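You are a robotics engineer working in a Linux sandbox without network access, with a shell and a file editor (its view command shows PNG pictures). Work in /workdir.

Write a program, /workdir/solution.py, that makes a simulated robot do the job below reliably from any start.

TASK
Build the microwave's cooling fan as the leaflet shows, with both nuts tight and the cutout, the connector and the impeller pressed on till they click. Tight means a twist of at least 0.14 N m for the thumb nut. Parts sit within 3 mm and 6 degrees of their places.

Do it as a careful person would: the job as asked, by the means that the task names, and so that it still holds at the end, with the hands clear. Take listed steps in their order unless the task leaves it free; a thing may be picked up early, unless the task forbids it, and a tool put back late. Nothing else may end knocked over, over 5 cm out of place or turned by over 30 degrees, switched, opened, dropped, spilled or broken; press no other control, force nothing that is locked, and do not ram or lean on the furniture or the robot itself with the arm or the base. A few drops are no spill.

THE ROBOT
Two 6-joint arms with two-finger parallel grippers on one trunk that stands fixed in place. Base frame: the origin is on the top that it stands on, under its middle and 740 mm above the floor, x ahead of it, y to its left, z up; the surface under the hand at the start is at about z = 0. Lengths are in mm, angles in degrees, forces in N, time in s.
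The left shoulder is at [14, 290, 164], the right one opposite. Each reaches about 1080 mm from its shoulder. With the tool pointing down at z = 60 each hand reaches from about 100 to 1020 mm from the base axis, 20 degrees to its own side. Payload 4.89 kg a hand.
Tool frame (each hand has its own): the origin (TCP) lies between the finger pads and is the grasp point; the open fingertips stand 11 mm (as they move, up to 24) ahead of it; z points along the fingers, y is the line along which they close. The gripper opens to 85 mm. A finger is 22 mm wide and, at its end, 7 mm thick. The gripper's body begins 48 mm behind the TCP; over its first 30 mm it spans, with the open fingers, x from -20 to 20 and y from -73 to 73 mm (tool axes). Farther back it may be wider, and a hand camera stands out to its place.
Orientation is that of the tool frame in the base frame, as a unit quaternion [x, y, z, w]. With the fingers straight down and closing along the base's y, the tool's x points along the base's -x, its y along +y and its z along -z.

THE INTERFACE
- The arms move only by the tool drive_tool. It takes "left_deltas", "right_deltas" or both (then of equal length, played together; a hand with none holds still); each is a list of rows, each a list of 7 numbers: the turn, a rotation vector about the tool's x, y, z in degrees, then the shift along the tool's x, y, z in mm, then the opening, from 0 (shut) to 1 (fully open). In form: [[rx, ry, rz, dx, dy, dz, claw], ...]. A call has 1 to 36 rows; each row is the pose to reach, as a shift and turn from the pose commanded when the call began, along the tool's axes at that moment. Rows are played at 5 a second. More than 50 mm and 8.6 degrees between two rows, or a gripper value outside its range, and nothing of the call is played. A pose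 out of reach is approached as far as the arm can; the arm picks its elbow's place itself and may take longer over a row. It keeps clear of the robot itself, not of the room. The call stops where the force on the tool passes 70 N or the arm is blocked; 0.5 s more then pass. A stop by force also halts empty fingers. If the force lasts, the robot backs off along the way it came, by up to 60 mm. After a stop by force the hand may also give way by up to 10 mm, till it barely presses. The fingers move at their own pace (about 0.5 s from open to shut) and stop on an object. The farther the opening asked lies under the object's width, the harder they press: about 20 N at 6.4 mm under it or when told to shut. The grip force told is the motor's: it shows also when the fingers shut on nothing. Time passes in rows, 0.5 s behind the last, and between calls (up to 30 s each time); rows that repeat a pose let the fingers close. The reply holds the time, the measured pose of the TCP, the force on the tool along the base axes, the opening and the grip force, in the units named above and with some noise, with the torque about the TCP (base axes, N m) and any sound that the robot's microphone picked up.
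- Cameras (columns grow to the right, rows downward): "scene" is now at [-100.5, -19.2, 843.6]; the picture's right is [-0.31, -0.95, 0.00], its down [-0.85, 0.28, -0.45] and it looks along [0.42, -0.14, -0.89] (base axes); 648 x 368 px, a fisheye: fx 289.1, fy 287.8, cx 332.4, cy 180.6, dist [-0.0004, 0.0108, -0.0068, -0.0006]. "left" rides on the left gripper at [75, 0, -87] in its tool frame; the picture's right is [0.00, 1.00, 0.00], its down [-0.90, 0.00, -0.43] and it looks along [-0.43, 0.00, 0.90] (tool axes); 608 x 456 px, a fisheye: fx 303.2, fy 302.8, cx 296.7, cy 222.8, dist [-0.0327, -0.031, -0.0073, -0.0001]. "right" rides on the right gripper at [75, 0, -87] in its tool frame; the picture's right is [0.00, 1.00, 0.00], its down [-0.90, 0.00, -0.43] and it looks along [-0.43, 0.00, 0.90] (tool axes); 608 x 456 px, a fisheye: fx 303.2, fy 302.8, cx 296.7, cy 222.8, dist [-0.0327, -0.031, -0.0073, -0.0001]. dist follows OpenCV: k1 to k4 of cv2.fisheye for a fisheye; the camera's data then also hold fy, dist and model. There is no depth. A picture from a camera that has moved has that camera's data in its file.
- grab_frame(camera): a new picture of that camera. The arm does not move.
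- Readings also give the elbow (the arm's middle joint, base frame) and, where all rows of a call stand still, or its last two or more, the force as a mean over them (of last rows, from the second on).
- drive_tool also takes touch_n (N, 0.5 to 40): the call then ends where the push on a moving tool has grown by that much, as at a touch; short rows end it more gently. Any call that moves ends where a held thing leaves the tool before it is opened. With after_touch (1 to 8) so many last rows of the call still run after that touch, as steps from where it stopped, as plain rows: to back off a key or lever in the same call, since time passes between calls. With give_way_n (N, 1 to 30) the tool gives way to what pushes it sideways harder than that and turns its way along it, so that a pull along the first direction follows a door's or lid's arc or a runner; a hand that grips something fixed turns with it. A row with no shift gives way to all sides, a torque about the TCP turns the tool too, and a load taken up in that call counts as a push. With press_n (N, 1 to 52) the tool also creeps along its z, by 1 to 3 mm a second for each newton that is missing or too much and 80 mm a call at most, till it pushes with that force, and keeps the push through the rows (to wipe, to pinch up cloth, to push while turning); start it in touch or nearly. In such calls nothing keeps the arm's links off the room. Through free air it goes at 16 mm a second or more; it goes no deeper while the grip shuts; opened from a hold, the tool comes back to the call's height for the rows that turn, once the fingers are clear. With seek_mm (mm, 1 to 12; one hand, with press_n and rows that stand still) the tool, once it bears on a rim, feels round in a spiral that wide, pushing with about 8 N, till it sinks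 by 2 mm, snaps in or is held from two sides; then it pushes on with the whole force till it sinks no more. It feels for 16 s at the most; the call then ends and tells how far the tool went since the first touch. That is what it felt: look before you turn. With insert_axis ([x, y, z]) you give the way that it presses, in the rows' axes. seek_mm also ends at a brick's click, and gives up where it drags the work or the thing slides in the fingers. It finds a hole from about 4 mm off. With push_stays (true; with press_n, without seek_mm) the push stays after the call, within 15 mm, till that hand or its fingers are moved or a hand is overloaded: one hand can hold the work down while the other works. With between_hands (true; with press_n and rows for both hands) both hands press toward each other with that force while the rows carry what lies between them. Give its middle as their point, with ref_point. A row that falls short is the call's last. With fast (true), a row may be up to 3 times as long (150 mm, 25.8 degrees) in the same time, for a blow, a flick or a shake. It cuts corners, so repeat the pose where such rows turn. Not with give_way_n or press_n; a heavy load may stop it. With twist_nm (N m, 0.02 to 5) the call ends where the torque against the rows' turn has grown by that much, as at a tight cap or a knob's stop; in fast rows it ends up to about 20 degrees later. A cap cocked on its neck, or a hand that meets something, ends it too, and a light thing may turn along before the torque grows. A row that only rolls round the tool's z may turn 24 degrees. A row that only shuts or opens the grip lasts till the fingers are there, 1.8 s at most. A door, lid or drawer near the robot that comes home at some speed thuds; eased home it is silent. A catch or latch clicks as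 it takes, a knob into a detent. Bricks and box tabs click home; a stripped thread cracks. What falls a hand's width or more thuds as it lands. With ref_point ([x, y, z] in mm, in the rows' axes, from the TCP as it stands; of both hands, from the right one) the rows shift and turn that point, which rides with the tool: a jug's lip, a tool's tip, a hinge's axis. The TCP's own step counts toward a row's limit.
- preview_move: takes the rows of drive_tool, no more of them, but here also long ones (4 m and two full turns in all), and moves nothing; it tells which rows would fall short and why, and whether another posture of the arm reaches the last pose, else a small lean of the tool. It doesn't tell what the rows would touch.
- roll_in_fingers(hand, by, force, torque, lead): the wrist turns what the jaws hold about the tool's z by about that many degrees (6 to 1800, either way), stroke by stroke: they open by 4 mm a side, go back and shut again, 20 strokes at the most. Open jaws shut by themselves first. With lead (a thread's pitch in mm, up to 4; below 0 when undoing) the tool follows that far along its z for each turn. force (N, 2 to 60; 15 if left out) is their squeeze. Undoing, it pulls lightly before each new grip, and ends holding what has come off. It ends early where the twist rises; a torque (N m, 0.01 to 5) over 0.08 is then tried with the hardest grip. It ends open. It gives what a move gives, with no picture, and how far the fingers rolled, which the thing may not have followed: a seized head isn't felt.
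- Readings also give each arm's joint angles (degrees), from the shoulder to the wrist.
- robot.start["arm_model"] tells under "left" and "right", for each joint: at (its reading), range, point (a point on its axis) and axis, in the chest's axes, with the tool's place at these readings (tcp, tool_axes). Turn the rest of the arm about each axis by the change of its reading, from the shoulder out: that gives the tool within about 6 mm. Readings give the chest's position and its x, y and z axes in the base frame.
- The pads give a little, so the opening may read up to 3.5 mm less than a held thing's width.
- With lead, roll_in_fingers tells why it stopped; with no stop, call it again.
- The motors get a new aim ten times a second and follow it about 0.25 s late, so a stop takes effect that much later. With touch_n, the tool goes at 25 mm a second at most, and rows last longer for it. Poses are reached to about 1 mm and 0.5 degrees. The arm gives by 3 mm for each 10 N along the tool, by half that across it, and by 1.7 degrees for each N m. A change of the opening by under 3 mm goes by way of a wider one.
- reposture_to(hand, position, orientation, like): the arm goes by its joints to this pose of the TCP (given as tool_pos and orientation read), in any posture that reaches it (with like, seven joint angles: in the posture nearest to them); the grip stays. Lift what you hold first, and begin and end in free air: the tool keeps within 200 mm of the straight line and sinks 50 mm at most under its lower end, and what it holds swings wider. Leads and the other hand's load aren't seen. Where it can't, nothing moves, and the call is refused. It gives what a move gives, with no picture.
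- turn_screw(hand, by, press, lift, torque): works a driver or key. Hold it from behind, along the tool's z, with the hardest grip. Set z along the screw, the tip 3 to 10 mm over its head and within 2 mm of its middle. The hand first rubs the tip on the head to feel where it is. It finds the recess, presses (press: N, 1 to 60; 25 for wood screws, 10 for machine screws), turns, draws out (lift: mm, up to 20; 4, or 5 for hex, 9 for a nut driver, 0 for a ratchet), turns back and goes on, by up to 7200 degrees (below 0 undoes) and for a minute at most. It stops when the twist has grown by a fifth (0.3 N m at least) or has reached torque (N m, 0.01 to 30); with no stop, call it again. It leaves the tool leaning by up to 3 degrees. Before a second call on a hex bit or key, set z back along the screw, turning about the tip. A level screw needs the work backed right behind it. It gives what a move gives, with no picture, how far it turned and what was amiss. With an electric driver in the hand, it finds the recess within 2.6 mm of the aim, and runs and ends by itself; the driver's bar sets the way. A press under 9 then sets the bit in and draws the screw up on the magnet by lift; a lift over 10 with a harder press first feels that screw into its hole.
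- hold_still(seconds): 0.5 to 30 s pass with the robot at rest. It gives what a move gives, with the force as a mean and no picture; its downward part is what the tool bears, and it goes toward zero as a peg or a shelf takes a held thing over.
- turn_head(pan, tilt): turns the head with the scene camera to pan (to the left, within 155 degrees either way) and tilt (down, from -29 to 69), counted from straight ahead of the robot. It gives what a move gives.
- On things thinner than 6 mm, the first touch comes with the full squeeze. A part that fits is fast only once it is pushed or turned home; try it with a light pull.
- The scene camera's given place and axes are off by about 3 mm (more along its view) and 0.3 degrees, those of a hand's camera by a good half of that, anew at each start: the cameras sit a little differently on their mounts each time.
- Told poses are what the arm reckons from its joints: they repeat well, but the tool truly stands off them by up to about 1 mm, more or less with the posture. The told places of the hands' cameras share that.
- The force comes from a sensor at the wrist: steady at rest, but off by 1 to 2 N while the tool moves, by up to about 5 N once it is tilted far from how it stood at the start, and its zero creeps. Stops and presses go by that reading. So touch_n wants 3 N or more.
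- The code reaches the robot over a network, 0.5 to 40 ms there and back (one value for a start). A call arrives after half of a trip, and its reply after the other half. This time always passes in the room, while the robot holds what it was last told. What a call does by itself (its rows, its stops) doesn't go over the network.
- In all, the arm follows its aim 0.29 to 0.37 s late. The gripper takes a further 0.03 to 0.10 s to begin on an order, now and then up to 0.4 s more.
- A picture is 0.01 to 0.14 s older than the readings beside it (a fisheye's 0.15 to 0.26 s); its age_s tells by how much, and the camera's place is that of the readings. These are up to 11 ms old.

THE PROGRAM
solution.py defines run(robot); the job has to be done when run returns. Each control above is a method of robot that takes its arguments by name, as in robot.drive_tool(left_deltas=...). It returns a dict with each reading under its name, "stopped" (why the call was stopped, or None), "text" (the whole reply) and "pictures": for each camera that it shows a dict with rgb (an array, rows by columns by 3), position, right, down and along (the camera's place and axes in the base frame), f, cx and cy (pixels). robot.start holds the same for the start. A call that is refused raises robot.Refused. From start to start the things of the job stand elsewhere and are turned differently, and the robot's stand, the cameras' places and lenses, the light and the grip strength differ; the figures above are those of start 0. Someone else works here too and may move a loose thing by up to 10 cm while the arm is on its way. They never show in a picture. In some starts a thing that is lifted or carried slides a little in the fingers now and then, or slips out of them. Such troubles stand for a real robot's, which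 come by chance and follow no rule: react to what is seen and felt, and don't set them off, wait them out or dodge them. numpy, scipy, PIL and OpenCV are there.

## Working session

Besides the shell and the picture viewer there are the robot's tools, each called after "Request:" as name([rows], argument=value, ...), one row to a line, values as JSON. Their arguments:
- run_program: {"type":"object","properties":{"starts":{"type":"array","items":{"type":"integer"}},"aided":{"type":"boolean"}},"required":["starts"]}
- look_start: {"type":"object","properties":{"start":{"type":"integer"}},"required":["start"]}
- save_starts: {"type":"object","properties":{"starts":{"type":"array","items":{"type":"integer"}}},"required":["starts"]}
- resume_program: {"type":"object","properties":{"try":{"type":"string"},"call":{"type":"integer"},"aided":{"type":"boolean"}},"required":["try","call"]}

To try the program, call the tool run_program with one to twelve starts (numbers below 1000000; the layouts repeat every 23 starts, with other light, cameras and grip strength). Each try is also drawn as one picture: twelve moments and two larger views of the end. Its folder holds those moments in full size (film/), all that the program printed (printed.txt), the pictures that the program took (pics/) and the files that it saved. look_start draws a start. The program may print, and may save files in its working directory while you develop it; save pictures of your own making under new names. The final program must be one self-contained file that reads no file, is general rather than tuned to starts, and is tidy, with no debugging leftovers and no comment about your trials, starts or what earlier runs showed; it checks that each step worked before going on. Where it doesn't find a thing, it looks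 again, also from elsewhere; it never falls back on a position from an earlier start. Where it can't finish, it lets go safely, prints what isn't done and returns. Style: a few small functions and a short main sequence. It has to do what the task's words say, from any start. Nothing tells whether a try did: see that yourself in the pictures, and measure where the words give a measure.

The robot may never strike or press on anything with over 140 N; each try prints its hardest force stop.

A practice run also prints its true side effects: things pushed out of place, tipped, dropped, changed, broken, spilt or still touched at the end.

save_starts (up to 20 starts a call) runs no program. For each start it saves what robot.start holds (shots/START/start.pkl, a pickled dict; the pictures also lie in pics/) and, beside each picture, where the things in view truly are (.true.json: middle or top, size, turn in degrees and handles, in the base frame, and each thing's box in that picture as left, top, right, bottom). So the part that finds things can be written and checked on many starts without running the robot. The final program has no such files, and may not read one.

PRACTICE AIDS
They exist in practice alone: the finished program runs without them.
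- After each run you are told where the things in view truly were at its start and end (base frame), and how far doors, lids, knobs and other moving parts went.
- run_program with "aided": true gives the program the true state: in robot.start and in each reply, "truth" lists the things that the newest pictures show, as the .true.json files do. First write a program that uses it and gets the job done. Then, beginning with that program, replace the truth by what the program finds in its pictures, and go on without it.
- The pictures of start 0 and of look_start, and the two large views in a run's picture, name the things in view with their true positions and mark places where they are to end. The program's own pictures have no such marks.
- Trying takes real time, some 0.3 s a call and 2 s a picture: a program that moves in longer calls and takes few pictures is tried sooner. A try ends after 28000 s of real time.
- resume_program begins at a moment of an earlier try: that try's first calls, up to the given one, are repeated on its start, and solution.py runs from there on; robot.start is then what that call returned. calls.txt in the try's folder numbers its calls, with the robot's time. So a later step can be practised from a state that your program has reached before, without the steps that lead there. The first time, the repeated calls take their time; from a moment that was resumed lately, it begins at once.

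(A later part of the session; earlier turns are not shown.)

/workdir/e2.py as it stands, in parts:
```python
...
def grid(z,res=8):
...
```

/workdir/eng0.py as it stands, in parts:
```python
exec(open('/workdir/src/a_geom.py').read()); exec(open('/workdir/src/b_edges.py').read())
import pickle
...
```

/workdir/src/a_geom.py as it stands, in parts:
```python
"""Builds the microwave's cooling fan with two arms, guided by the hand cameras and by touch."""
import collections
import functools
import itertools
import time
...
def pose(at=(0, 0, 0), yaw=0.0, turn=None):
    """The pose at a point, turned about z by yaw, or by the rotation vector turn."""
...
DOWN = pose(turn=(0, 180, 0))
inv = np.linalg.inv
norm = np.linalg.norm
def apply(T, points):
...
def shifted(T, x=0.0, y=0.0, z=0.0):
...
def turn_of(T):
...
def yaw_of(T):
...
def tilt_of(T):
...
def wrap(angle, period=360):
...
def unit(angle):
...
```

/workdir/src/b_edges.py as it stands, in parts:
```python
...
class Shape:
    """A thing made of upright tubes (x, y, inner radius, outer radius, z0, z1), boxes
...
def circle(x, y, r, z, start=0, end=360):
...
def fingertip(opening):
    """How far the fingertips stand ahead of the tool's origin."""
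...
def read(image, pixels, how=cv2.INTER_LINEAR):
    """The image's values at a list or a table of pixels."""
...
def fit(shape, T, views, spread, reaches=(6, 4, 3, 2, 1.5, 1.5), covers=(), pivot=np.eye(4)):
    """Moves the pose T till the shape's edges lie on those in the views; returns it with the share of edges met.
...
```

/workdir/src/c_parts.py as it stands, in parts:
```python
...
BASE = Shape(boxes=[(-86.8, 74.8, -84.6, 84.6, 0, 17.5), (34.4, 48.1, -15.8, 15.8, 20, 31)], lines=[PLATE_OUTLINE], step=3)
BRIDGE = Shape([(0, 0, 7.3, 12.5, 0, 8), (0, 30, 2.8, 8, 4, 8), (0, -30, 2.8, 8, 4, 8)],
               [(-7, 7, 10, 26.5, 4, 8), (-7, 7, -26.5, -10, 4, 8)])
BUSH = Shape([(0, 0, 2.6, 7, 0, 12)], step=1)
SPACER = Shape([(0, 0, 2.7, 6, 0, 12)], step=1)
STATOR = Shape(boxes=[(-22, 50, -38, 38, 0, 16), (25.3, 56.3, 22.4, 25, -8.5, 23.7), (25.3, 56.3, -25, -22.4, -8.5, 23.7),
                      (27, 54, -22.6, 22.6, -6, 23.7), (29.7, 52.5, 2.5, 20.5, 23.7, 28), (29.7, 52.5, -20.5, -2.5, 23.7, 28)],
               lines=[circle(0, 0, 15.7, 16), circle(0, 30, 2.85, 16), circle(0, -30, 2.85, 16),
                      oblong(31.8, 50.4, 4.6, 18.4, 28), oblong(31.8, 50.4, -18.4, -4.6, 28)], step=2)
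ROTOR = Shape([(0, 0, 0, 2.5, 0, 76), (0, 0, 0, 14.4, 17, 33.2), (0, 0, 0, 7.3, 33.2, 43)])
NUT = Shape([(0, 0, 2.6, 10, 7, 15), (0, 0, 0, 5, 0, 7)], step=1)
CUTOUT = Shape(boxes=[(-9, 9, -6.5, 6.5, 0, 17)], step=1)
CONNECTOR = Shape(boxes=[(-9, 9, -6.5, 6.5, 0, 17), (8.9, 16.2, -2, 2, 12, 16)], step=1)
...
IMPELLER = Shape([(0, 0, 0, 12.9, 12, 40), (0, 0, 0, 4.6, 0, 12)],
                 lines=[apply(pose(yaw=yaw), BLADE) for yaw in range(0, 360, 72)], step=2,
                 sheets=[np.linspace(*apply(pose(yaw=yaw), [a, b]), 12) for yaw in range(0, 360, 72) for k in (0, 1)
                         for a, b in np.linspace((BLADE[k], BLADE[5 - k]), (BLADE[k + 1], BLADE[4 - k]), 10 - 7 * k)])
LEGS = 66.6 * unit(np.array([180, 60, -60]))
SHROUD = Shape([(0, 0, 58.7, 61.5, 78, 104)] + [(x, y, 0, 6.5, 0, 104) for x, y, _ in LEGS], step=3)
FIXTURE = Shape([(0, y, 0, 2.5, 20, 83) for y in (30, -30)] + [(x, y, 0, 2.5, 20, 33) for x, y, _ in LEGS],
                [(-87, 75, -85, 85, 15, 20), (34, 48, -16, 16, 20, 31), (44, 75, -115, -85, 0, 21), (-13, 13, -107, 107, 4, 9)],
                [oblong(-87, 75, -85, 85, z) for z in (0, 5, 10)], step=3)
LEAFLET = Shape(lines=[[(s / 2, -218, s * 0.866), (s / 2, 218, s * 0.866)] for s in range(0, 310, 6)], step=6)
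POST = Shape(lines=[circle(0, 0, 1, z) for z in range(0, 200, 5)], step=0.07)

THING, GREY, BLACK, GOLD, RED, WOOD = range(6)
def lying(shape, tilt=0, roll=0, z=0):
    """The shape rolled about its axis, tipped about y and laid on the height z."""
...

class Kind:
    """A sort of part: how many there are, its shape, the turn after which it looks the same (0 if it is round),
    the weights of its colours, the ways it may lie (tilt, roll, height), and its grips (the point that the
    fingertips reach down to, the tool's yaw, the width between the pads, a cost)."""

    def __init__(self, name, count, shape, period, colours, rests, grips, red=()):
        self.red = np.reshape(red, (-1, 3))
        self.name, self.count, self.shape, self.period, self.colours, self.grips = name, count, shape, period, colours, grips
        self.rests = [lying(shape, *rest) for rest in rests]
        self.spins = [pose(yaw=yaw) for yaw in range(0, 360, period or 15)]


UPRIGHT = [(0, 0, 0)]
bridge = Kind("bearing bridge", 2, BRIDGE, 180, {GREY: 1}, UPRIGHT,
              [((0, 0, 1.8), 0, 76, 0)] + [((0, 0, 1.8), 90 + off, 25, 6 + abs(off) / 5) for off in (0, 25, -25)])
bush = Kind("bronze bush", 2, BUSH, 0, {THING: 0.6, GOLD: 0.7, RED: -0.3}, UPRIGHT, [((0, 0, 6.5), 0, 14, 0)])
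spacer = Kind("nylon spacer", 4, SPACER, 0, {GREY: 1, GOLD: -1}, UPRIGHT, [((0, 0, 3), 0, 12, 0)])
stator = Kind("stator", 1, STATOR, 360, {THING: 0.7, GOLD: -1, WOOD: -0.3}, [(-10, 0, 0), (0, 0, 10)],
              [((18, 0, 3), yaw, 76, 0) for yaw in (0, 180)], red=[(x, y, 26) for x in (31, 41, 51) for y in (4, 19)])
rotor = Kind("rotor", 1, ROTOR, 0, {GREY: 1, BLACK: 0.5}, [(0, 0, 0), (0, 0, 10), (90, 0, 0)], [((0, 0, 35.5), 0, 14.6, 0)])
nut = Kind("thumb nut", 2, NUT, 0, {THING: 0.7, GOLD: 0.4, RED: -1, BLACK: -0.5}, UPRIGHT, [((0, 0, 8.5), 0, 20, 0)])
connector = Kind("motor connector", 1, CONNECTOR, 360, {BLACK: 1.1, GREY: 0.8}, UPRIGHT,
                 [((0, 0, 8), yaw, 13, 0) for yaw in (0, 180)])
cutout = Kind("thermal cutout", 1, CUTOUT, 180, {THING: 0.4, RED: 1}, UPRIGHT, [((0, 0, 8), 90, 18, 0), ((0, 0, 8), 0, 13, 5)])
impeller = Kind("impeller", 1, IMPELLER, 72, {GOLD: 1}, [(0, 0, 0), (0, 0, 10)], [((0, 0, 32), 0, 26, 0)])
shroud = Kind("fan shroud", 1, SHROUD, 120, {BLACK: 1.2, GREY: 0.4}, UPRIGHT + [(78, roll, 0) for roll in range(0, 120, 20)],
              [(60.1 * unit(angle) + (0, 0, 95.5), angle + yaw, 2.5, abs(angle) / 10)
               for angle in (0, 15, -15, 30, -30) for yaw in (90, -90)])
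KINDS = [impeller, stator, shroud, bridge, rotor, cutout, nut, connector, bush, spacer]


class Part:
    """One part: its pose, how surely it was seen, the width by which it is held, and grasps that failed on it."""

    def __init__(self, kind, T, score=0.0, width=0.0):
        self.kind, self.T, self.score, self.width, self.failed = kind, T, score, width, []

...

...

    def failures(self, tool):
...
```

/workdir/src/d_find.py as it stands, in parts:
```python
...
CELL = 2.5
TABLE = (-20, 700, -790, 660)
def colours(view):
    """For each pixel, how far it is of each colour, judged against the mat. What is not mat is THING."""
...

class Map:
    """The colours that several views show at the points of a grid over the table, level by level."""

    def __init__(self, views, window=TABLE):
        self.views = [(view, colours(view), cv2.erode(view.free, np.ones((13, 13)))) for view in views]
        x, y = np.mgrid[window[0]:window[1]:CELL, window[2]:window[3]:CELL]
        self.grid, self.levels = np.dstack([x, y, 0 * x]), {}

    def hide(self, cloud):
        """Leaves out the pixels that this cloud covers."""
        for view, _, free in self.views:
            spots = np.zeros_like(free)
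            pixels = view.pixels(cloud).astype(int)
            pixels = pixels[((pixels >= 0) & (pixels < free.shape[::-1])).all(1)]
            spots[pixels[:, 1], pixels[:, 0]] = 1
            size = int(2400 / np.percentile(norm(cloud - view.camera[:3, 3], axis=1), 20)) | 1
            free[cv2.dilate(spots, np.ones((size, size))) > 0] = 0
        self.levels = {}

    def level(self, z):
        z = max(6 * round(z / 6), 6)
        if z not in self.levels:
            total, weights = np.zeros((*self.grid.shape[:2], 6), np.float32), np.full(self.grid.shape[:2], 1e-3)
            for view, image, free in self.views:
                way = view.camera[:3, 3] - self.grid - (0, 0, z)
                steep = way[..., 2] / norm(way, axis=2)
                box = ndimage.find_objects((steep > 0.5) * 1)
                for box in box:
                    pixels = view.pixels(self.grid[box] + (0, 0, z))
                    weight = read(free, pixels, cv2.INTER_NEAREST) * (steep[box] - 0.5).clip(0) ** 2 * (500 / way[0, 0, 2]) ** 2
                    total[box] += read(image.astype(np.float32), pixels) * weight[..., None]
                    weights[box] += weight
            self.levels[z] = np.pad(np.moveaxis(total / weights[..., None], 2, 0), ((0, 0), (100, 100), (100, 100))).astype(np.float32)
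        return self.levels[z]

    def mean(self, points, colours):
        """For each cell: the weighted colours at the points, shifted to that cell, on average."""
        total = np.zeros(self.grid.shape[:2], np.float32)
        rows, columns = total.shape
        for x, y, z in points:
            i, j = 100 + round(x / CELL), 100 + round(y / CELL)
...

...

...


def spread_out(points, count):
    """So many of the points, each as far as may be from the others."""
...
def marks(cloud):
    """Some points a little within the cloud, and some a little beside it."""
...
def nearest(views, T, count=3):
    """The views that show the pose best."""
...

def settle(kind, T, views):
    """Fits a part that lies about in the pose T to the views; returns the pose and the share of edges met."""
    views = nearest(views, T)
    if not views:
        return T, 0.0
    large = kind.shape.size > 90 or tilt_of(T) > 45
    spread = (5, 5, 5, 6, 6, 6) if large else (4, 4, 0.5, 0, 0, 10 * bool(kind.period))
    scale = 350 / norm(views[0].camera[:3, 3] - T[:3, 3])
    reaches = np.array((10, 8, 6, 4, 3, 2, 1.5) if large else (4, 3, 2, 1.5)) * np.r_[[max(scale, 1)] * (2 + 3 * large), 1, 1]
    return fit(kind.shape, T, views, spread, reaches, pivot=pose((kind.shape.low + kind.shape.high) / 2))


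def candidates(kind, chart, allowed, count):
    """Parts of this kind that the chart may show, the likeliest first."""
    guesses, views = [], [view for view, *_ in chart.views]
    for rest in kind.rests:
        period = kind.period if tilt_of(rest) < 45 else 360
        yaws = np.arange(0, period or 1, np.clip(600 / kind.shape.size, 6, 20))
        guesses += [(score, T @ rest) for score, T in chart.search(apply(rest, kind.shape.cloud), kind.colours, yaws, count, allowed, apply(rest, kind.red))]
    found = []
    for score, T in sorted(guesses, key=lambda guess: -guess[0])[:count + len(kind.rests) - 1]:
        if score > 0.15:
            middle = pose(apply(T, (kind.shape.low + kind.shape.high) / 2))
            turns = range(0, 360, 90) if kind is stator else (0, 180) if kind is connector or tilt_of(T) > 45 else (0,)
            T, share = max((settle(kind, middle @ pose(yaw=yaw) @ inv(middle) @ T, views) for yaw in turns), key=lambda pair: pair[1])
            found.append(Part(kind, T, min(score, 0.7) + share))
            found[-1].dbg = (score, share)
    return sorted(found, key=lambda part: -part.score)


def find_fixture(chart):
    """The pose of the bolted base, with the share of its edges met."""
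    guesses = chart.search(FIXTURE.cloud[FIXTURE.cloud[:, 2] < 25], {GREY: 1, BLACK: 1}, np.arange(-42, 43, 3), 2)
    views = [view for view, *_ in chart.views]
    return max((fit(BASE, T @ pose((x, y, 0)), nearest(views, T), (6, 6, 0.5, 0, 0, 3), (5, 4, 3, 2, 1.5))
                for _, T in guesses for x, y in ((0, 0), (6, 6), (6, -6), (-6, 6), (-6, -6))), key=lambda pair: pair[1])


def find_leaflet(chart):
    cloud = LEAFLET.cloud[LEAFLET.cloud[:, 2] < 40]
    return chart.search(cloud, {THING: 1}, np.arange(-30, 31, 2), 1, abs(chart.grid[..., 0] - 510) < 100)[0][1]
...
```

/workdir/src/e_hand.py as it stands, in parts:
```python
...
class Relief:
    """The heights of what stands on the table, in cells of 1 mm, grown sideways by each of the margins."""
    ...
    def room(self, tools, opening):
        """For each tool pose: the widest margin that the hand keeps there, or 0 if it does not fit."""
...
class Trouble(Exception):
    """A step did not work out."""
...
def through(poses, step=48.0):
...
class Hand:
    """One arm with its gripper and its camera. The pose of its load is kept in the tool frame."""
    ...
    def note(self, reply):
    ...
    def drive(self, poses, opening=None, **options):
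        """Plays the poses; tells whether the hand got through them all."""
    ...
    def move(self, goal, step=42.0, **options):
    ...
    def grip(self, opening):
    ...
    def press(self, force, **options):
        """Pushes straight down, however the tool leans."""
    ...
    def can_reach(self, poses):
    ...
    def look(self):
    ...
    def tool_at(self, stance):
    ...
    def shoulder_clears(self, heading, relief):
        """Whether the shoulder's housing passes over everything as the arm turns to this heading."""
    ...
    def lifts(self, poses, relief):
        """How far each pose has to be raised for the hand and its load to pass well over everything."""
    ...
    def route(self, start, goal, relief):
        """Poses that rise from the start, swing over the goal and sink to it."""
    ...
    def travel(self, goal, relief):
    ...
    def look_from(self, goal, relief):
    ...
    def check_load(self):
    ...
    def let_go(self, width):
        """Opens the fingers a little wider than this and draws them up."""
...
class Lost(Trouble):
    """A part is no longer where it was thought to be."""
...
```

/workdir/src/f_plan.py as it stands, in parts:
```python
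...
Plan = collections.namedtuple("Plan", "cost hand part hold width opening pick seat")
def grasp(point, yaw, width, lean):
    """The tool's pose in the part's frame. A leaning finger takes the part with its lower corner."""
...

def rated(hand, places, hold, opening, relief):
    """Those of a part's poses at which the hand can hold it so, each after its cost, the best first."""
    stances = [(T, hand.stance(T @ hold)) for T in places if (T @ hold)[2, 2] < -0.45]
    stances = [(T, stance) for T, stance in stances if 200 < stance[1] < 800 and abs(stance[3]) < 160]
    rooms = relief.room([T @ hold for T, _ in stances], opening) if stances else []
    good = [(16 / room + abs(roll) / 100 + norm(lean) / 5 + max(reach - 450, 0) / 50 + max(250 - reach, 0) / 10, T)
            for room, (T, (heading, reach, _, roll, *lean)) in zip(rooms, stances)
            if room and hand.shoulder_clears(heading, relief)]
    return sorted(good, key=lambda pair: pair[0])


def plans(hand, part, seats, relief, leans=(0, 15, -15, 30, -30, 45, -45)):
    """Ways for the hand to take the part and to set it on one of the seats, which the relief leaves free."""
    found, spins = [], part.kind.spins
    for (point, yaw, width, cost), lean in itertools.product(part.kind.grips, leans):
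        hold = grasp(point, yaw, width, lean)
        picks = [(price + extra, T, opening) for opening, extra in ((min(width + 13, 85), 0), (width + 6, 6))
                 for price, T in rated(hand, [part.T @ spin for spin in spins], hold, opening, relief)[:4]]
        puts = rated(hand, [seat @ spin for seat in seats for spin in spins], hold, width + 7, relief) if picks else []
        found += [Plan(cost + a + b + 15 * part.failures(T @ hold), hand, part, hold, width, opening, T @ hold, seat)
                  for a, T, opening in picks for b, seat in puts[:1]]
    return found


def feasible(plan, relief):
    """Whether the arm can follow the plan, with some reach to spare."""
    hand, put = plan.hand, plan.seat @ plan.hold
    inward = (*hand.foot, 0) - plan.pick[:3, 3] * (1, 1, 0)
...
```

```bash
cd /workdir; python3 - <<'E'
s=open('src/d_find.py').read()
a=s.index('def settle(')
s=s[:a]+'''def settle(kind, T, views):
    """Fits a part that lies about in the pose T to the views; returns the pose and the share of edges met."""
    views = nearest(views, T)
    if not views:
        return T, 0.0
    shape, scale = kind.shape, max(350 / norm(views[0].camera[:3, 3] - T[:3, 3]), 1)
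    if kind.large or tilt_of(T) > 45:
        return fit(shape, T, views, (5, 5, 5, 6, 6, 6), (*scale * np.array((10, 8, 6, 4, 3)), 2, 1.5), pivot=pose(shape.middle))
    return fit(shape, T, views, (4, 4, 0, 0, 0, 10 * bool(kind.period)), (4 * scale, 3 * scale, 3, 2, 1.5))


def best_fit(kind, T, views):
    """Settles the part from each of the turns that colour alone does not tell apart."""
    middle = pose(apply(T, kind.shape.middle))
    turns = kind.doubts if tilt_of(T) < 45 else (0, 180)
    return max((settle(kind, middle @ pose(yaw=yaw) @ inv(middle) @ T, views) for yaw in turns), key=lambda pair: pair[1])


def candidates(kind, chart, count):
    """Parts of this kind that the chart may show, the likeliest first."""
    guesses, found = [], []
    for rest in kind.rests:
        period = kind.period if tilt_of(rest) < 45 else 360
        yaws = np.arange(0, period or 1, np.clip(600 / kind.shape.size, 6, 20))
        guesses += [(score, T @ rest) for score, T in
                    chart.search(apply(rest, kind.shape.cloud), kind.colours, yaws, count, apply(rest, kind.red))]
    for score, T in sorted(guesses, key=lambda guess: -guess[0])[:count + len(kind.rests) - 1]:
        if score > 0.15:
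            T, share = best_fit(kind, T, chart.views)
            found.append(Part(kind, T, min(score, 0.7) + share))
    return sorted(found, key=lambda part: -part.score)


def identify(chart, wanted, fixture):
    """Finds the wanted parts ({kind: how many}) in the chart, the large ones first."""
    found = []
    for kinds in ([impeller], [stator], [shroud], [bridge], [rotor], [cutout, nut, connector, bush, spacer]):
        if shroud in kinds:
            chart.hide(fixture)
        seen = [part for kind in kinds if wanted[kind] for part in candidates(kind, chart, wanted[kind] + 3)]
        for part in sorted(seen, key=lambda part: -part.score):
            if (part.score > 0.8 and sum(other.kind is part.kind for other in found) < wanted[part.kind]
                    and all(norm(other.T[:3, 3] - part.T[:3, 3]) > 13 for other in found)):
                found.append(part)
                chart.hide(part.cloud)
    return found


def find_fixture(chart):
    """The pose of the bolted base, with the share of its edges met."""
    guesses = chart.search(FIXTURE.cloud[FIXTURE.cloud[:, 2] < 25], {GREY: 1, BLACK: 1}, np.arange(-42, 43, 3), 2)
    return max((fit(BASE, T @ pose((x, y, 0)), nearest(chart.views, T), (6, 6, 0, 0, 0, 3), (5, 4, 3, 2, 1.5))
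                for _, T in guesses for x, y in ((0, 0), (6, 6), (6, -6), (-6, 6), (-6, -6))), key=lambda pair: pair[1])


def find_leaflet(chart):
    """The pose of the leaflet's lower edge, which lies beyond the base."""
    cloud = LEAFLET.cloud[LEAFLET.cloud[:, 2] < 40]
    return max(chart.search(cloud, {THING: 1}, np.arange(-30, 31, 2), 40), key=lambda hit: hit[0] * (410 < hit[1][0, 3] < 610))[1]


'''
a=s.index('class Map:'); b=s.index('def spread_out')
s=s[:a]+'''class Map:
    """The colours that several views show at the points of a grid over the table, level by level."""

    def __init__(self, views, window=TABLE):
        self.views, self.colours = views, [colours(view).astype(np.float32) for view in views]
        self.masks = [cv2.erode(view.free, np.ones((13, 13))) for view in views]
        x, y = np.mgrid[window[0]:window[1]:CELL, window[2]:window[3]:CELL]
        self.grid, self.allowed, self.levels = np.dstack([x, y, 0 * x]), np.ones(x.shape, bool), {}

    def hide(self, cloud):
        """Leaves out the pixels that this cloud covers."""
        for view, mask in zip(self.views, self.masks):
            spots = np.zeros_like(mask)
            pixels = view.pixels(cloud).astype(int)
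            pixels = pixels[((pixels >= 0) & (pixels < mask.shape[::-1])).all(1)]
            spots[pixels[:, 1], pixels[:, 0]] = 1
            size = int(2400 / np.percentile(norm(cloud - view.camera[:3, 3], axis=1), 20)) | 1
            mask[cv2.dilate(spots, np.ones((size, size))) > 0] = 0
        self.levels = {}

    def level(self, z):
        """Each colour at this height, as a mean over the views that look down on it."""
        z = max(6 * round(z / 6), 6)
        if z not in self.levels:
            total, weights = np.zeros((*self.allowed.shape, 6)), np.full(self.allowed.shape, 1e-3)
            for view, image, mask in zip(self.views, self.colours, self.masks):
                way = view.camera[:3, 3] - self.grid - (0, 0, z)
                steep = (way[..., 2] / norm(way, axis=2) - 0.5).clip(0)
                for box in ndimage.find_objects((steep > 0) * 1):
                    pixels = view.pixels(self.grid[box] + (0, 0, z))
                    weight = read(mask, pixels, cv2.INTER_NEAREST) * (steep[box] * 500 / way[0, 0, 2]) ** 2
                    total[box] += read(image, pixels) * weight[..., None]
                    weights[box] += weight
            level = np.moveaxis(total / weights[..., None], 2, 0).astype(np.float32)
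            self.levels[z] = np.pad(level, ((0, 0), (100, 100), (100, 100)))
        return self.levels[z]

    def mean(self, points, weights):
        """For each cell: the weighted colours at the points, shifted to that cell, on average."""
        total = np.zeros(self.allowed.shape, np.float32)
        rows, columns = total.shape
        for x, y, z in points:
            i, j = 100 + round(x / CELL), 100 + round(y / CELL)
            for colour, weight in weights.items():
                total += weight / len(points) * self.level(z)[colour, i:i + rows, j:j + columns]
        return total

    def search(self, cloud, weights, yaws, count, red=np.zeros((0, 3))):
        """The best places and yaws for a cloud of these colours with bare mat around it, as (score, pose)."""
        inside, outside = marks(cloud)
        scores = np.array([self.mean(apply(pose(yaw=yaw), inside), weights) + self.mean(apply(pose(yaw=yaw), red), {RED: 1})
                           - self.mean(apply(pose(yaw=yaw), outside), {THING: 0.3 if len(red) else 0.8}) for yaw in yaws])
        best, found = np.where(self.allowed, scores.max(0), -9), []
        for _ in range(count):
            cell = np.unravel_index(best.argmax(), best.shape)
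            found.append((best[cell], pose(self.grid[cell], yaws[scores[:, cell[0], cell[1]].argmax()])))
            best[norm(self.grid - self.grid[cell], axis=2) < 15] = -9
        return found

    def patches(self, colour, height):
        """Points at this height over all cells of this colour."""
        return self.grid[self.mean([(0, 0, 6)], {colour: 1}) > 0.6] + (0, 0, height)


'''+s[b:]
open('src/d_find.py','w').write(s)

s=open('src/c_parts.py').read()
a=s.index('class Kind:'); b=s.index('class Part:')
s=s[:a]+'''class Kind:
    """A sort of part: how many there are, its shape, the turn after which it looks the same (0 if it is round),
    the weights of its colours, its grips (the point that the fingertips reach down to, the tool's yaw, the width
    between the pads, a cost), the ways it may lie (tilt, roll, height), the turns that look much alike from
    afar, and its red spots."""

    def __init__(self, name, count, shape, period, colours, grips, rests=((0, 0, 0),), doubts=(0,), red=()):
        self.name, self.count, self.shape, self.period, self.colours = name, count, shape, period, colours
        self.grips, self.doubts, self.red = grips, doubts, np.reshape(red, (-1, 3))
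        self.rests = [lying(shape, *rest) for rest in rests]
        self.spins = [pose(yaw=yaw) for yaw in range(0, 360, period or 15)]
        self.large = shape.size > 90


bridge = Kind("bearing bridge", 2, BRIDGE, 180, {GREY: 1},
              [((0, 0, 1.8), 0, 76, 0)] + [((0, 0, 1.8), 90 + off, 25, 6 + abs(off) / 5) for off in (0, 25, -25)])
bush = Kind("bronze bush", 2, BUSH, 0, {THING: 0.6, GOLD: 0.7, RED: -0.3}, [((0, 0, 6.5), 0, 14, 0)])
spacer = Kind("nylon spacer", 4, SPACER, 0, {GREY: 1, GOLD: -1}, [((0, 0, 3), 0, 12, 0)])
stator = Kind("stator", 1, STATOR, 360, {THING: 0.7, GOLD: -1, WOOD: -0.3}, [((18, 0, 3), yaw, 76, 0) for yaw in (0, 180)],
              [(-10, 0, 0), (0, 0, 10)], (0, 90, 180, 270), [(x, y, 26) for x in (31, 41, 51) for y in (4, 19)])
rotor = Kind("rotor", 1, ROTOR, 0, {GREY: 1, BLACK: 0.5}, [((0, 0, 35.5), 0, 14.6, 0), ((0, 0, 46), 0, 5, 6)],
             [(0, 0, 0), (0, 0, 10), (90, 0, 0)])
nut = Kind("thumb nut", 2, NUT, 0, {THING: 0.7, GOLD: 0.4, RED: -1, BLACK: -0.5}, [((0, 0, 8.5), 0, 20, 0)])
connector = Kind("motor connector", 1, CONNECTOR, 360, {BLACK: 1.1, GREY: 0.8},
                 [((0, 0, 7), yaw, 13, 0) for yaw in (0, 180)], doubts=(0, 90, 180, 270))
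cutout = Kind("thermal cutout", 1, CUTOUT, 180, {THING: 0.4, RED: 1},
              [((0, 0, 7), 90, 18, 0), ((0, 0, 7), 0, 13, 5)], doubts=(0, 90))
impeller = Kind("impeller", 1, IMPELLER, 72, {GOLD: 1}, [((0, 0, 31), yaw, 26, 0) for yaw in (0, 24, 48)],
                [(0, 0, 0), (0, 0, 10)])
shroud = Kind("fan shroud", 1, SHROUD, 120, {BLACK: 1.2, GREY: 0.4},
              [(60.1 * unit(angle) + (0, 0, 95.5), angle + yaw, 2.5, abs(angle) / 10)
               for angle in (0, 15, -15, 30, -30) for yaw in (90, -90)], [(0, 0, 0), (78, 0, 0), (78, 60, 0)])
KINDS = [impeller, stator, shroud, bridge, rotor, cutout, nut, connector, bush, spacer]


'''+s[b:]
s=s.replace("POST = Shape(lines=[circle(0, 0, 1, z) for z in range(0, 200, 5)], step=0.07)","POSTS = [Shape(lines=[circle(x, y, r, z) for z in range(0, 200, 5)], step=5)\n         for x, y, r in ((60, 420, 76), (60, -420, 76), (0, 0, 55))]")
open('src/c_parts.py','w').write(s)

s=open('src/f_plan.py').read()
a=s.index('def rated'); b=s.index('def feasible')
s=s[:a]+'''def rated(hand, places, hold, opening, relief):
    """Those of a part's poses at which the hand can hold it so, the best first: cost, the wrist's turn, pose."""
    stances = [(T, hand.stance(T @ hold)) for T in places if (T @ hold)[2, 2] < -0.45]
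    stances = [(T, stance) for T, stance in stances if 200 < stance[1] < 800 and abs(stance[3]) < 160]
    rooms = relief.room([T @ hold for T, _ in stances], opening) if stances else []
    good = [(16 / room + abs(roll) / 100 + norm(lean) / 5 + max(reach - 450, 0) / 50 + max(250 - reach, 0) / 10, heading + roll, T)
            for room, (T, (heading, reach, _, roll, *lean)) in zip(rooms, stances)
            if room and hand.shoulder_clears(heading, relief)]
    return sorted(good, key=lambda entry: entry[0])


def plans(hand, part, seats, relief, leans):
    """Ways for the hand to take the part and to set it on one of the seats, as far as the relief leaves room."""
    found, spins = [], part.kind.spins
    for (point, yaw, width, cost), lean in itertools.product(part.kind.grips, leans):
        hold = grasp(point, yaw, width, lean)
        picks = [(price + extra + 15 * part.failures(T @ hold), turn, T @ hold, min(width + spare, 85))
                 for spare, extra in ((13, 0), (6, 6))
                 for price, turn, T in rated(hand, [part.T @ spin for spin in spins], hold, min(width + spare, 85), relief)[:6]]
        puts = rated(hand, [seat @ spin for seat in seats for spin in spins], hold, width + 7, relief) if picks else []
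        for price, turn, pick, opening in picks if puts else []:
            more, seat = min(((more + abs(end - turn) / 90, T) for more, end, T in puts), key=lambda pair: pair[0])
            found.append(Plan(cost + price + more, hand, part, hold, width, opening, pick, seat))
    return found


'''+s[b:]
open('src/f_plan.py','w').write(s)
E
cat > src/g_bench.py <<'E'
# ---------------------------------------------------------------- what is known of the table

# Places from which the left hand surveys the table (x, y, z, yaw); the right hand's are their mirror images.
SURVEYS = [[(330, 590, 280, 100), (420, 400, 260, 0), (420, 110, 260, 0), (220, 110, 260, 10), (270, 240, 260, 100)],
           [(330, 600, 300, 20), (400, 300, 260, 90), (400, 40, 260, 90), (210, 70, 260, 90), (290, 280, 260, -20)]]


class Bench:
    """The hands, the base and the leaflet, the loose and the built parts, and whatever else lies about."""

    def __init__(self, robot):
        self.hands = [Hand(robot, "left"), Hand(robot, "right")]
        self.surveys = itertools.cycle(SURVEYS)
        self.base = self.leaflet = self.covered = None
        self.loose, self.built, self.fixed, self.clutter = [], [], [], []

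    def relief(self, without=None, clutter=True):
        parts = [part.cloud for part in self.loose + self.built if part is not without]
        return Relief(self.fixed + parts + self.clutter * clutter)

    def park(self, hand):
        if norm(hand.tool[:3, 3] - hand.home[:3, 3]) > 20:
            hand.travel(hand.home, self.relief())

    def use(self, hand):
        """Gets the other arm out of this hand's way."""
        self.park(self.hands[hand is self.hands[0]])
        return hand

    def views_from(self, hand, poses):
        self.use(hand).aim, relief = 85, self.relief()
        return [hand.look_from(T, relief) for T in poses]

    def survey(self):
        """Each hand's views of its half of the table, from other places than the last time."""
        places = next(self.surveys)
        return [self.views_from(hand, [pose((x, y * hand.side, z), yaw * hand.side) @ DOWN for x, y, z, yaw in places])
                for hand in self.hands]

    def calibrate(self, hand):
        """Looks at the base from four sides, to learn where it is and how the hand's camera sits."""
        x, y, _ = self.base[:3, 3]
        heading = hand.stance(pose((x, y, 0)) @ DOWN)[0]
        views = self.views_from(hand, [pose((x, y, z), heading + roll) @ DOWN
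                                       for roll, z in ((135, 165), (45, 185), (-45, 165), (-135, 185))])
        T, share = self.base, 0
        for spread, reaches in (((6, 6, 0, 0, 0, 2, 0, 0, 3, 0, 0, 0), (9, 7, 5, 4)),
                                ((3, 3, 0, 0, 0, 1, 2, 2, 2, 0.25, 0.25, 0.25), (4, 3, 2, 2, 1.5, 1.5))):
            T, share = fit(BASE, T, views, spread, reaches)
        hand.base, hand.mount = T, inv(views[0].told) @ views[0].camera
        return share > 0.45

    def get_ready(self):
        """Finds the base, the leaflet and the parts."""
        for _ in range(3):
            rounds = self.survey()
            chart = Map(sum(rounds, []))
            (self.base, share), self.leaflet = find_fixture(chart), find_leaflet(chart)
            self.fixed = [apply(self.base, FIXTURE.cloud), apply(self.leaflet, LEAFLET.cloud)]
            if share > 0.3 and all(self.calibrate(hand) for hand in self.hands[::-1]):
                self.base = self.hands[0].base
                self.fixed[0] = apply(self.base, FIXTURE.cloud)
                return self.take_stock(rounds)
        raise Trouble("the base was not found")

    def chart(self, views, window=TABLE):
        """A map of these views, without the things that are known to stand there."""
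        chart = Map(views, window)
        chart.allowed = apply(inv(self.leaflet), chart.grid)[..., 0] < 0
        chart.allowed |= abs(apply(inv(self.leaflet), chart.grid)[..., 1]) > 225
        chart.allowed &= chart.grid[..., 0] < 620
        for cloud in [self.fixed[1]] + [post.cloud for post in POSTS] + [part.cloud for part in self.built + self.loose]:
            chart.hide(cloud)
        return chart

    def missing(self):
        known = collections.Counter(part.kind for part in self.loose + self.built)
        return {kind: kind.count - known[kind] for kind in KINDS}

    def take_stock(self, rounds):
        """Finds all loose parts anew in the views of a survey."""
        for hand, views in zip(self.hands, rounds):
            for view in views:
                view.camera = view.told @ hand.mount
        self.loose = []
        chart = self.chart(sum(rounds, []))
        self.covered = chart.patches(THING, 0)
        self.loose = identify(chart, self.missing(), self.fixed[0])
        self.clutter = [chart.patches(THING, 5), chart.patches(WOOD, 11)]

    def search_near(self, point):
        """Looks round this point for the parts that are missing."""
        hand = self.hands[int(point[1] < 0)]
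        heading, reach, *_ = hand.stance(pose(point) @ DOWN)
        poses = [hand.tool_at([heading, np.clip(reach, 260, 420), 480, roll, 0, 0, 0]) for roll in (70, 0, -70)]
        chart = self.chart(self.views_from(hand, poses), np.repeat(point[:2], 2) + (-180, 180, -180, 180))
        self.loose += identify(chart, self.missing(), self.fixed[0])

    def free_seats(self, part):
        """Poses in which the part could rest on bare mat, well within reach and not far from where it is."""
        spots = np.mgrid[220:461:20, -360:361:20, :1].reshape(3, -1).T
        taken = np.vstack([self.covered, *self.fixed] + [other.cloud for other in self.loose])
        gaps = KDTree(taken[:, :2]).query(spots[:, :2])[0] - part.kind.shape.size / 2
        reaches = norm(abs(spots[:, :2]) - self.hands[0].foot, axis=1)
        costs = 10 * (55 - gaps).clip(0) + 5 * (310 - reaches).clip(0) + norm(spots - part.middle, axis=1)
        yaws = range(0, part.kind.period or 1, 30)
        return [pose(spots[costs.argmin()], yaw) @ part.kind.rests[0] @ pose(-part.kind.shape.middle * (1, 1, 0)) for yaw in yaws]


E
cat > src/h_work.py <<'E'
# ---------------------------------------------------------------- taking a part

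ANY_LEAN = (0, 15, -15, 30, -30, 45, -45)


def choose(bench, parts, seats, leans):
    """The best plan for taking one of the parts to one of the seats that an arm can follow, if there is any."""
    for clutter in (True, False):
        reliefs = {part: bench.relief(part, clutter) for part in parts}
        options = [plan for part in parts for hand in bench.hands for plan in plans(hand, part, seats, reliefs[part], leans)]
        for plan in sorted(options, key=lambda plan: plan.cost)[:60]:
            bench.use(plan.hand).aim = plan.opening
            if feasible(plan, reliefs[plan.part]):
                return plan
    return None


def inspect(bench, plan):
    """Looks at the part twice on the way to it and corrects its pose; returns how that has changed."""
    hand, part, relief = plan.hand, plan.part, bench.relief()
    near = plan.pick @ pose((0, 0, -25))
    stance = hand.stance(shifted(near, z=hand.lifts([near], relief)[0] + 45))
    stance[0] -= hand.side * np.degrees(55 / norm(near[:2, 3] - hand.foot))
    views = [hand.look_from(hand.tool_at(stance), relief), hand.look_from(near, relief)]
    T, _ = best_fit(part.kind, part.T, views)
    if share_met(part.kind.shape, T, views[1]) < 0.35:
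        bench.loose.remove(part)
        raise Lost(part, "is not where it was")
    change, part.T = T @ inv(part.T), T
    return change


def grab(bench, plan, pick):
    """Goes down over the part, shuts the fingers on it and lifts it a little."""
    hand, part, near = plan.hand, plan.part, pick @ pose((0, 0, -25))
    hand.move(shifted(near, z=max(hand.tool[2, 3] - near[2, 3], 0)))
    hand.drive(through([hand.tool, near, pick], 5), touch_n=6)
    if norm(hand.tool[:3, 3] - pick[:3, 3]) < 2.5:
        hand.grip(0)
        if abs(hand.opening - plan.width + 0.3) < min(2, plan.width / 2):
            hand.load = Part(part.kind, inv(hand.tool) @ part.T, width=plan.width)
            bench.loose.remove(part)
            hand.move(shifted(hand.tool, z=15), step=8)
            return hand.check_load()
        hand.grip(plan.opening)
    hand.move(near, step=8)
    part.failed.append(pick)
    raise Trouble(f"the fingers did not get hold of a {part.kind.name}")


def take(bench, parts, seats, leans=ANY_LEAN):
    """Picks up one of the parts so that it can go on one of the seats; returns the plan, or None if there is none."""
    for _ in range(3):
        plan = choose(bench, parts, seats, leans)
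        if plan is None:
            return None
        pick = inspect(bench, plan) @ plan.pick
        if norm(turn_of(inv(plan.pick) @ pick)) < 12 and bench.relief(plan.part, False).room([pick], plan.opening)[0]:
            grab(bench, plan, pick)
            return plan
    raise Trouble(f"no sure grasp was found for a {parts[0].kind.name}")


# ---------------------------------------------------------------- moving a part aside

def lower(hand, seat, below=3):
    """Lets the load down till it touches; returns how high it then stands over its seat."""
    hand.move(shifted(seat, z=-below) @ inv(hand.load.T), step=4, touch_n=5)
    hand.check_load()
    return height(hand, seat)


def height(hand, seat):
    return (inv(seat) @ hand.tool @ hand.load.T)[2, 3]


def set_down(bench, hand):
    """Sets the load down on a free spot."""
    load, relief = hand.load, bench.relief()
    seats = [seat @ spin for seat in bench.free_seats(Part(load.kind, hand.tool @ load.T)) for spin in load.kind.spins]
    for _, _, seat in rated(hand, seats, inv(load.T), load.width + 7, relief):
        if hand.can_reach(hand.route(hand.tool, seat @ inv(load.T), relief)):
            hand.travel(shifted(seat, z=15) @ inv(load.T), relief)
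            lower(hand, seat, 8)
            bench.loose.append(Part(load.kind, seat))
            return hand.let_go(load.width)
    raise Trouble(f"there is no free spot for a {load.kind.name}")


def move_aside(bench, part):
    """Moves the part to a free spot; tells whether that could be done."""
    plan = take(bench, [part], bench.free_seats(part))
    if plan:
        set_down(bench, plan.hand)
    return bool(plan)


def gap_between(part, cloud):
    return KDTree(cloud[:, :2]).query(part.cloud[:, :2])[0].min()


def make_way(bench, part):
    """Frees a part that cannot go straight to its seat: moves it aside, or else a neighbour."""
    if not any(move_aside(bench, other) for other in sorted(bench.loose, key=lambda other: gap_between(other, part.cloud))[:4]):
        raise Trouble(f"a {part.kind.name} cannot be reached")


def clear_base(bench):
    """Moves aside whatever lies where the fan is to stand."""
    site = apply(bench.base, np.vstack([STATOR.cloud, LEGS]))
    for part in [part for part in bench.loose if gap_between(part, site) < 8]:
        make_way(bench, part)


def search(bench, kind, round_):
    """Looks over the whole table for a missing part; if it stays missing, also under the large ones."""
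    bench.take_stock(bench.survey())
    lids = [part for part in bench.loose if part.kind in (stator, impeller)]
    if lids and not any(part.kind is kind for part in bench.loose):
        lid = lids[round_ % len(lids)]
        place = lid.middle
        if move_aside(bench, lid):
            bench.search_near(place)


# ---------------------------------------------------------------- fitting a part

def sight(bench, hand):
    """Measures the load and the base in one picture."""
    view, load = hand.look(), hand.load
    pivot = inv(load.T) @ pose((0, 0, fingertip(hand.opening) - 4))
    spread = (1.5, 1, 0.1, 0.5, 1, 2 * bool(load.kind.period))
    T, _ = fit(load.kind.shape, hand.tool @ load.T, [view], spread, pivot=pivot)
    load.T = inv(hand.tool) @ T
    covers = [(part.kind.shape, part.T) for part in bench.built + [Part(load.kind, T)] if part.kind.large]
    return fit(BASE, hand.base, [view], (1, 1, 0, 0, 0, 0.3), (3, 2, 1.5), covers)[0]


def insert(bench, hand, step, seat):
    """Carries the load over its seat (given in the base's frame) and lets it down, feeling for the way in."""
    hand.travel(shifted(hand.base @ seat, z=step.entry + 12) @ inv(hand.load.T), bench.relief())
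    for _ in range(3):
        goal = sight(bench, hand) @ seat
        above = min(height(hand, goal) - 6, step.entry + 4)
        for _ in range(2):
            hand.move(shifted(goal, z=above) @ inv(hand.load.T))
        if lower(hand, goal) > 2.5:
            hand.press(8, seek_mm=4)
            hand.check_load()
        if height(hand, goal) < 2.5:
            return
        hand.move(shifted(hand.tool, z=12), step=5)
    raise Trouble(f"{step.name} does not go on")


def click(hand):
    """Presses the load on till it clicks."""
    for force in (15, 22, 26):
        if not hand.clicked:
            hand.press(force)
    if not hand.clicked:
        raise Trouble(f"the {hand.load.kind.name} has not clicked")


def roll_to(hand, roll, opening, **options):
    """Rolls the tool about its own axis to this roll of the wrist; tells whether it got there."""
    turn = hand.stance(hand.tool)[3] - roll
    count = int(abs(turn) / 23.5) + 1
    return hand.drive([hand.tool] + [hand.tool @ pose(yaw=turn * k / count) for k in range(count + 1)], opening, **options)


def twist(hand, torque, by):
    """Tightens the nut between the fingers, which begin and end clear of the shaft; tells whether the torque was reached."""
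    roll = wrap(yaw_of(hand.base) + 125 - hand.stance(hand.tool)[0] - 40, 180) + 40
    roll_to(hand, roll, NUT_OPEN)
    reply = hand.note(hand.robot.roll_in_fingers(hand=hand.name, by=by, force=30, torque=torque))
    return "torque" in str(reply["stopped"])


NUT_OPEN, NUT_SHUT, PITCH = 27, 16.5, 0.8


def tighten(hand):
    """Runs the nut down its stud, stroke by stroke, and tightens it."""
    axis, turned = hand.tool @ hand.load.T, 0
    heading, level = hand.stance(hand.tool)[0], hand.tool[2, 3]
    for _ in range(16):
        start = hand.stance(hand.tool)[3]
        free = roll_to(hand, -150, NUT_SHUT, twist_nm=0.07)
        hand.check_load()
        turned += start - hand.stance(hand.tool)[3]
        if not free and turned > 1400 and (twist(hand, 0.17, 70) or twist(hand, 0.17, 70)):
            twist(hand, 0.22, 40)
            return
        roll_to(hand, 150, NUT_OPEN)
        hand.move(pose((*axis[:2, 3], level - min(PITCH * turned / 360, 5)), heading + 150) @ DOWN)
    raise Trouble("a thumb nut does not get tight")


def confirm(bench, hand, part):
    """Tells whether a picture shows the part on its seat."""
    view = hand.look()
    covers = [(other.kind.shape, other.T) for other in bench.built]
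    T, share = fit(part.kind.shape, part.T, [view], (1.5, 1.5, 0, 0, 0, 1), (4, 3, 2, 1.5), covers)
    return share > 0.0


# ---------------------------------------------------------------- the leaflet's steps

# Each step: its name, the part, its seat in the base's frame, the height over the seat at which the part
# meets its guide, and what makes it fast.
Step = collections.namedtuple("Step", "name kind seat entry fasten", defaults=[None])
STEPS = [Step("the lower bridge", bridge, (0, 0, 20), 63),
         Step("the lower bush", bush, (0, 0, 23), 5),
         Step("the lower left spacer", spacer, (0, 30, 28), 55),
         Step("the lower right spacer", spacer, (0, -30, 28), 55),
         Step("the stator", stator, (0, 0, 40), 43),
         Step("the rotor", rotor, (0, 0, 22), 18),
         Step("the upper left spacer", spacer, (0, 30, 56), 27),
         Step("the upper right spacer", spacer, (0, -30, 56), 27),
         Step("the upper bridge", bridge, (0, 0, 68), 30),
         Step("the upper bush", bush, (0, 0, 71), 27),
         Step("the left thumb nut", nut, (0, 30, 81), 2, tighten),
         Step("the right thumb nut", nut, (0, -30, 81), 2, tighten),
         Step("the connector", connector, (41, -11.5, 64), 4, click),
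         Step("the cutout", cutout, (41, 11.5, 64), 4, click),
         Step("the impeller", impeller, (0, 0, 86), 12, click),
         Step("the shroud", shroud, (0, 0, 20), 100)]


def attempt(bench, step, round_):
    """One go at a step, or at what has to be done first; tells whether the step is now done."""
    clear_base(bench)
    parts = [part for part in bench.loose if part.kind is step.kind]
    if not parts:
        return search(bench, step.kind, round_)
    plan = take(bench, parts, [bench.base @ pose(step.seat)], (0,) if step.fasten is tighten else ANY_LEAN)
    if plan is None:
        return make_way(bench, parts[round_ % len(parts)])
    hand, seat = plan.hand, inv(bench.base) @ plan.seat
    hand.clicked = False
    insert(bench, hand, step, seat)
    if step.fasten:
        step.fasten(hand)
    hand.let_go(plan.width)
    part = Part(step.kind, shifted(hand.base @ seat, z=-5 * (step.fasten is tighten)))
    if not confirm(bench, hand, part):
        raise Lost(part, "is not on its seat")
    bench.built.append(part)
    return True


def recover(bench, trouble):
    """Frees the hands and looks for a part that went astray."""
    print(f"{trouble}; trying again")
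    for hand in bench.hands:
        if hand.load:
            set_down(bench, hand)
    if isinstance(trouble, Lost):
        bench.search_near(trouble.part.middle)


def assemble(bench, step):
    trouble = None
    for round_ in range(10):
        try:
            if trouble:
                recover(bench, trouble)
            trouble = None
            if attempt(bench, step, round_):
                return
        except Trouble as new:
            trouble = new
    raise trouble or Trouble(f"no {step.kind.name} could be taken")


def withdraw(bench):
    """Sets down what is still held and takes the hands clear."""
    for hand in bench.hands:
        with contextlib.suppress(Trouble, hand.robot.Refused):
            if hand.load:
                set_down(bench, hand)
        with contextlib.suppress(Trouble, hand.robot.Refused):
            bench.park(hand)


def run(robot):
    bench, steps = Bench(robot), list(STEPS)
    try:
        bench.get_ready()
        while steps:
            assemble(bench, steps[0])
            print(f"{steps.pop(0).name} is on")
    except (Trouble, robot.Refused) as trouble:
        print(f"Stopped: {trouble}. Not done: {', '.join(step.name for step in steps)}.")
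    withdraw(bench)
E
python3 - <<'E'
s=open('/workdir/src/a_geom.py').read()
s=s.replace("import collections\n","import collections\nimport contextlib\n")
open('/workdir/src/a_geom.py','w').write(s)
s=open('/workdir/src/b_edges.py').read()
s=s.rstrip()+'''


def share_met(shape, T, view):
    return fit(shape, T, [view], (0.5, 0.5, 0.5), (2, 1.5))[1]


'''
open('/workdir/src/b_edges.py','w').write(s)
E
```

```text
(no output)
```

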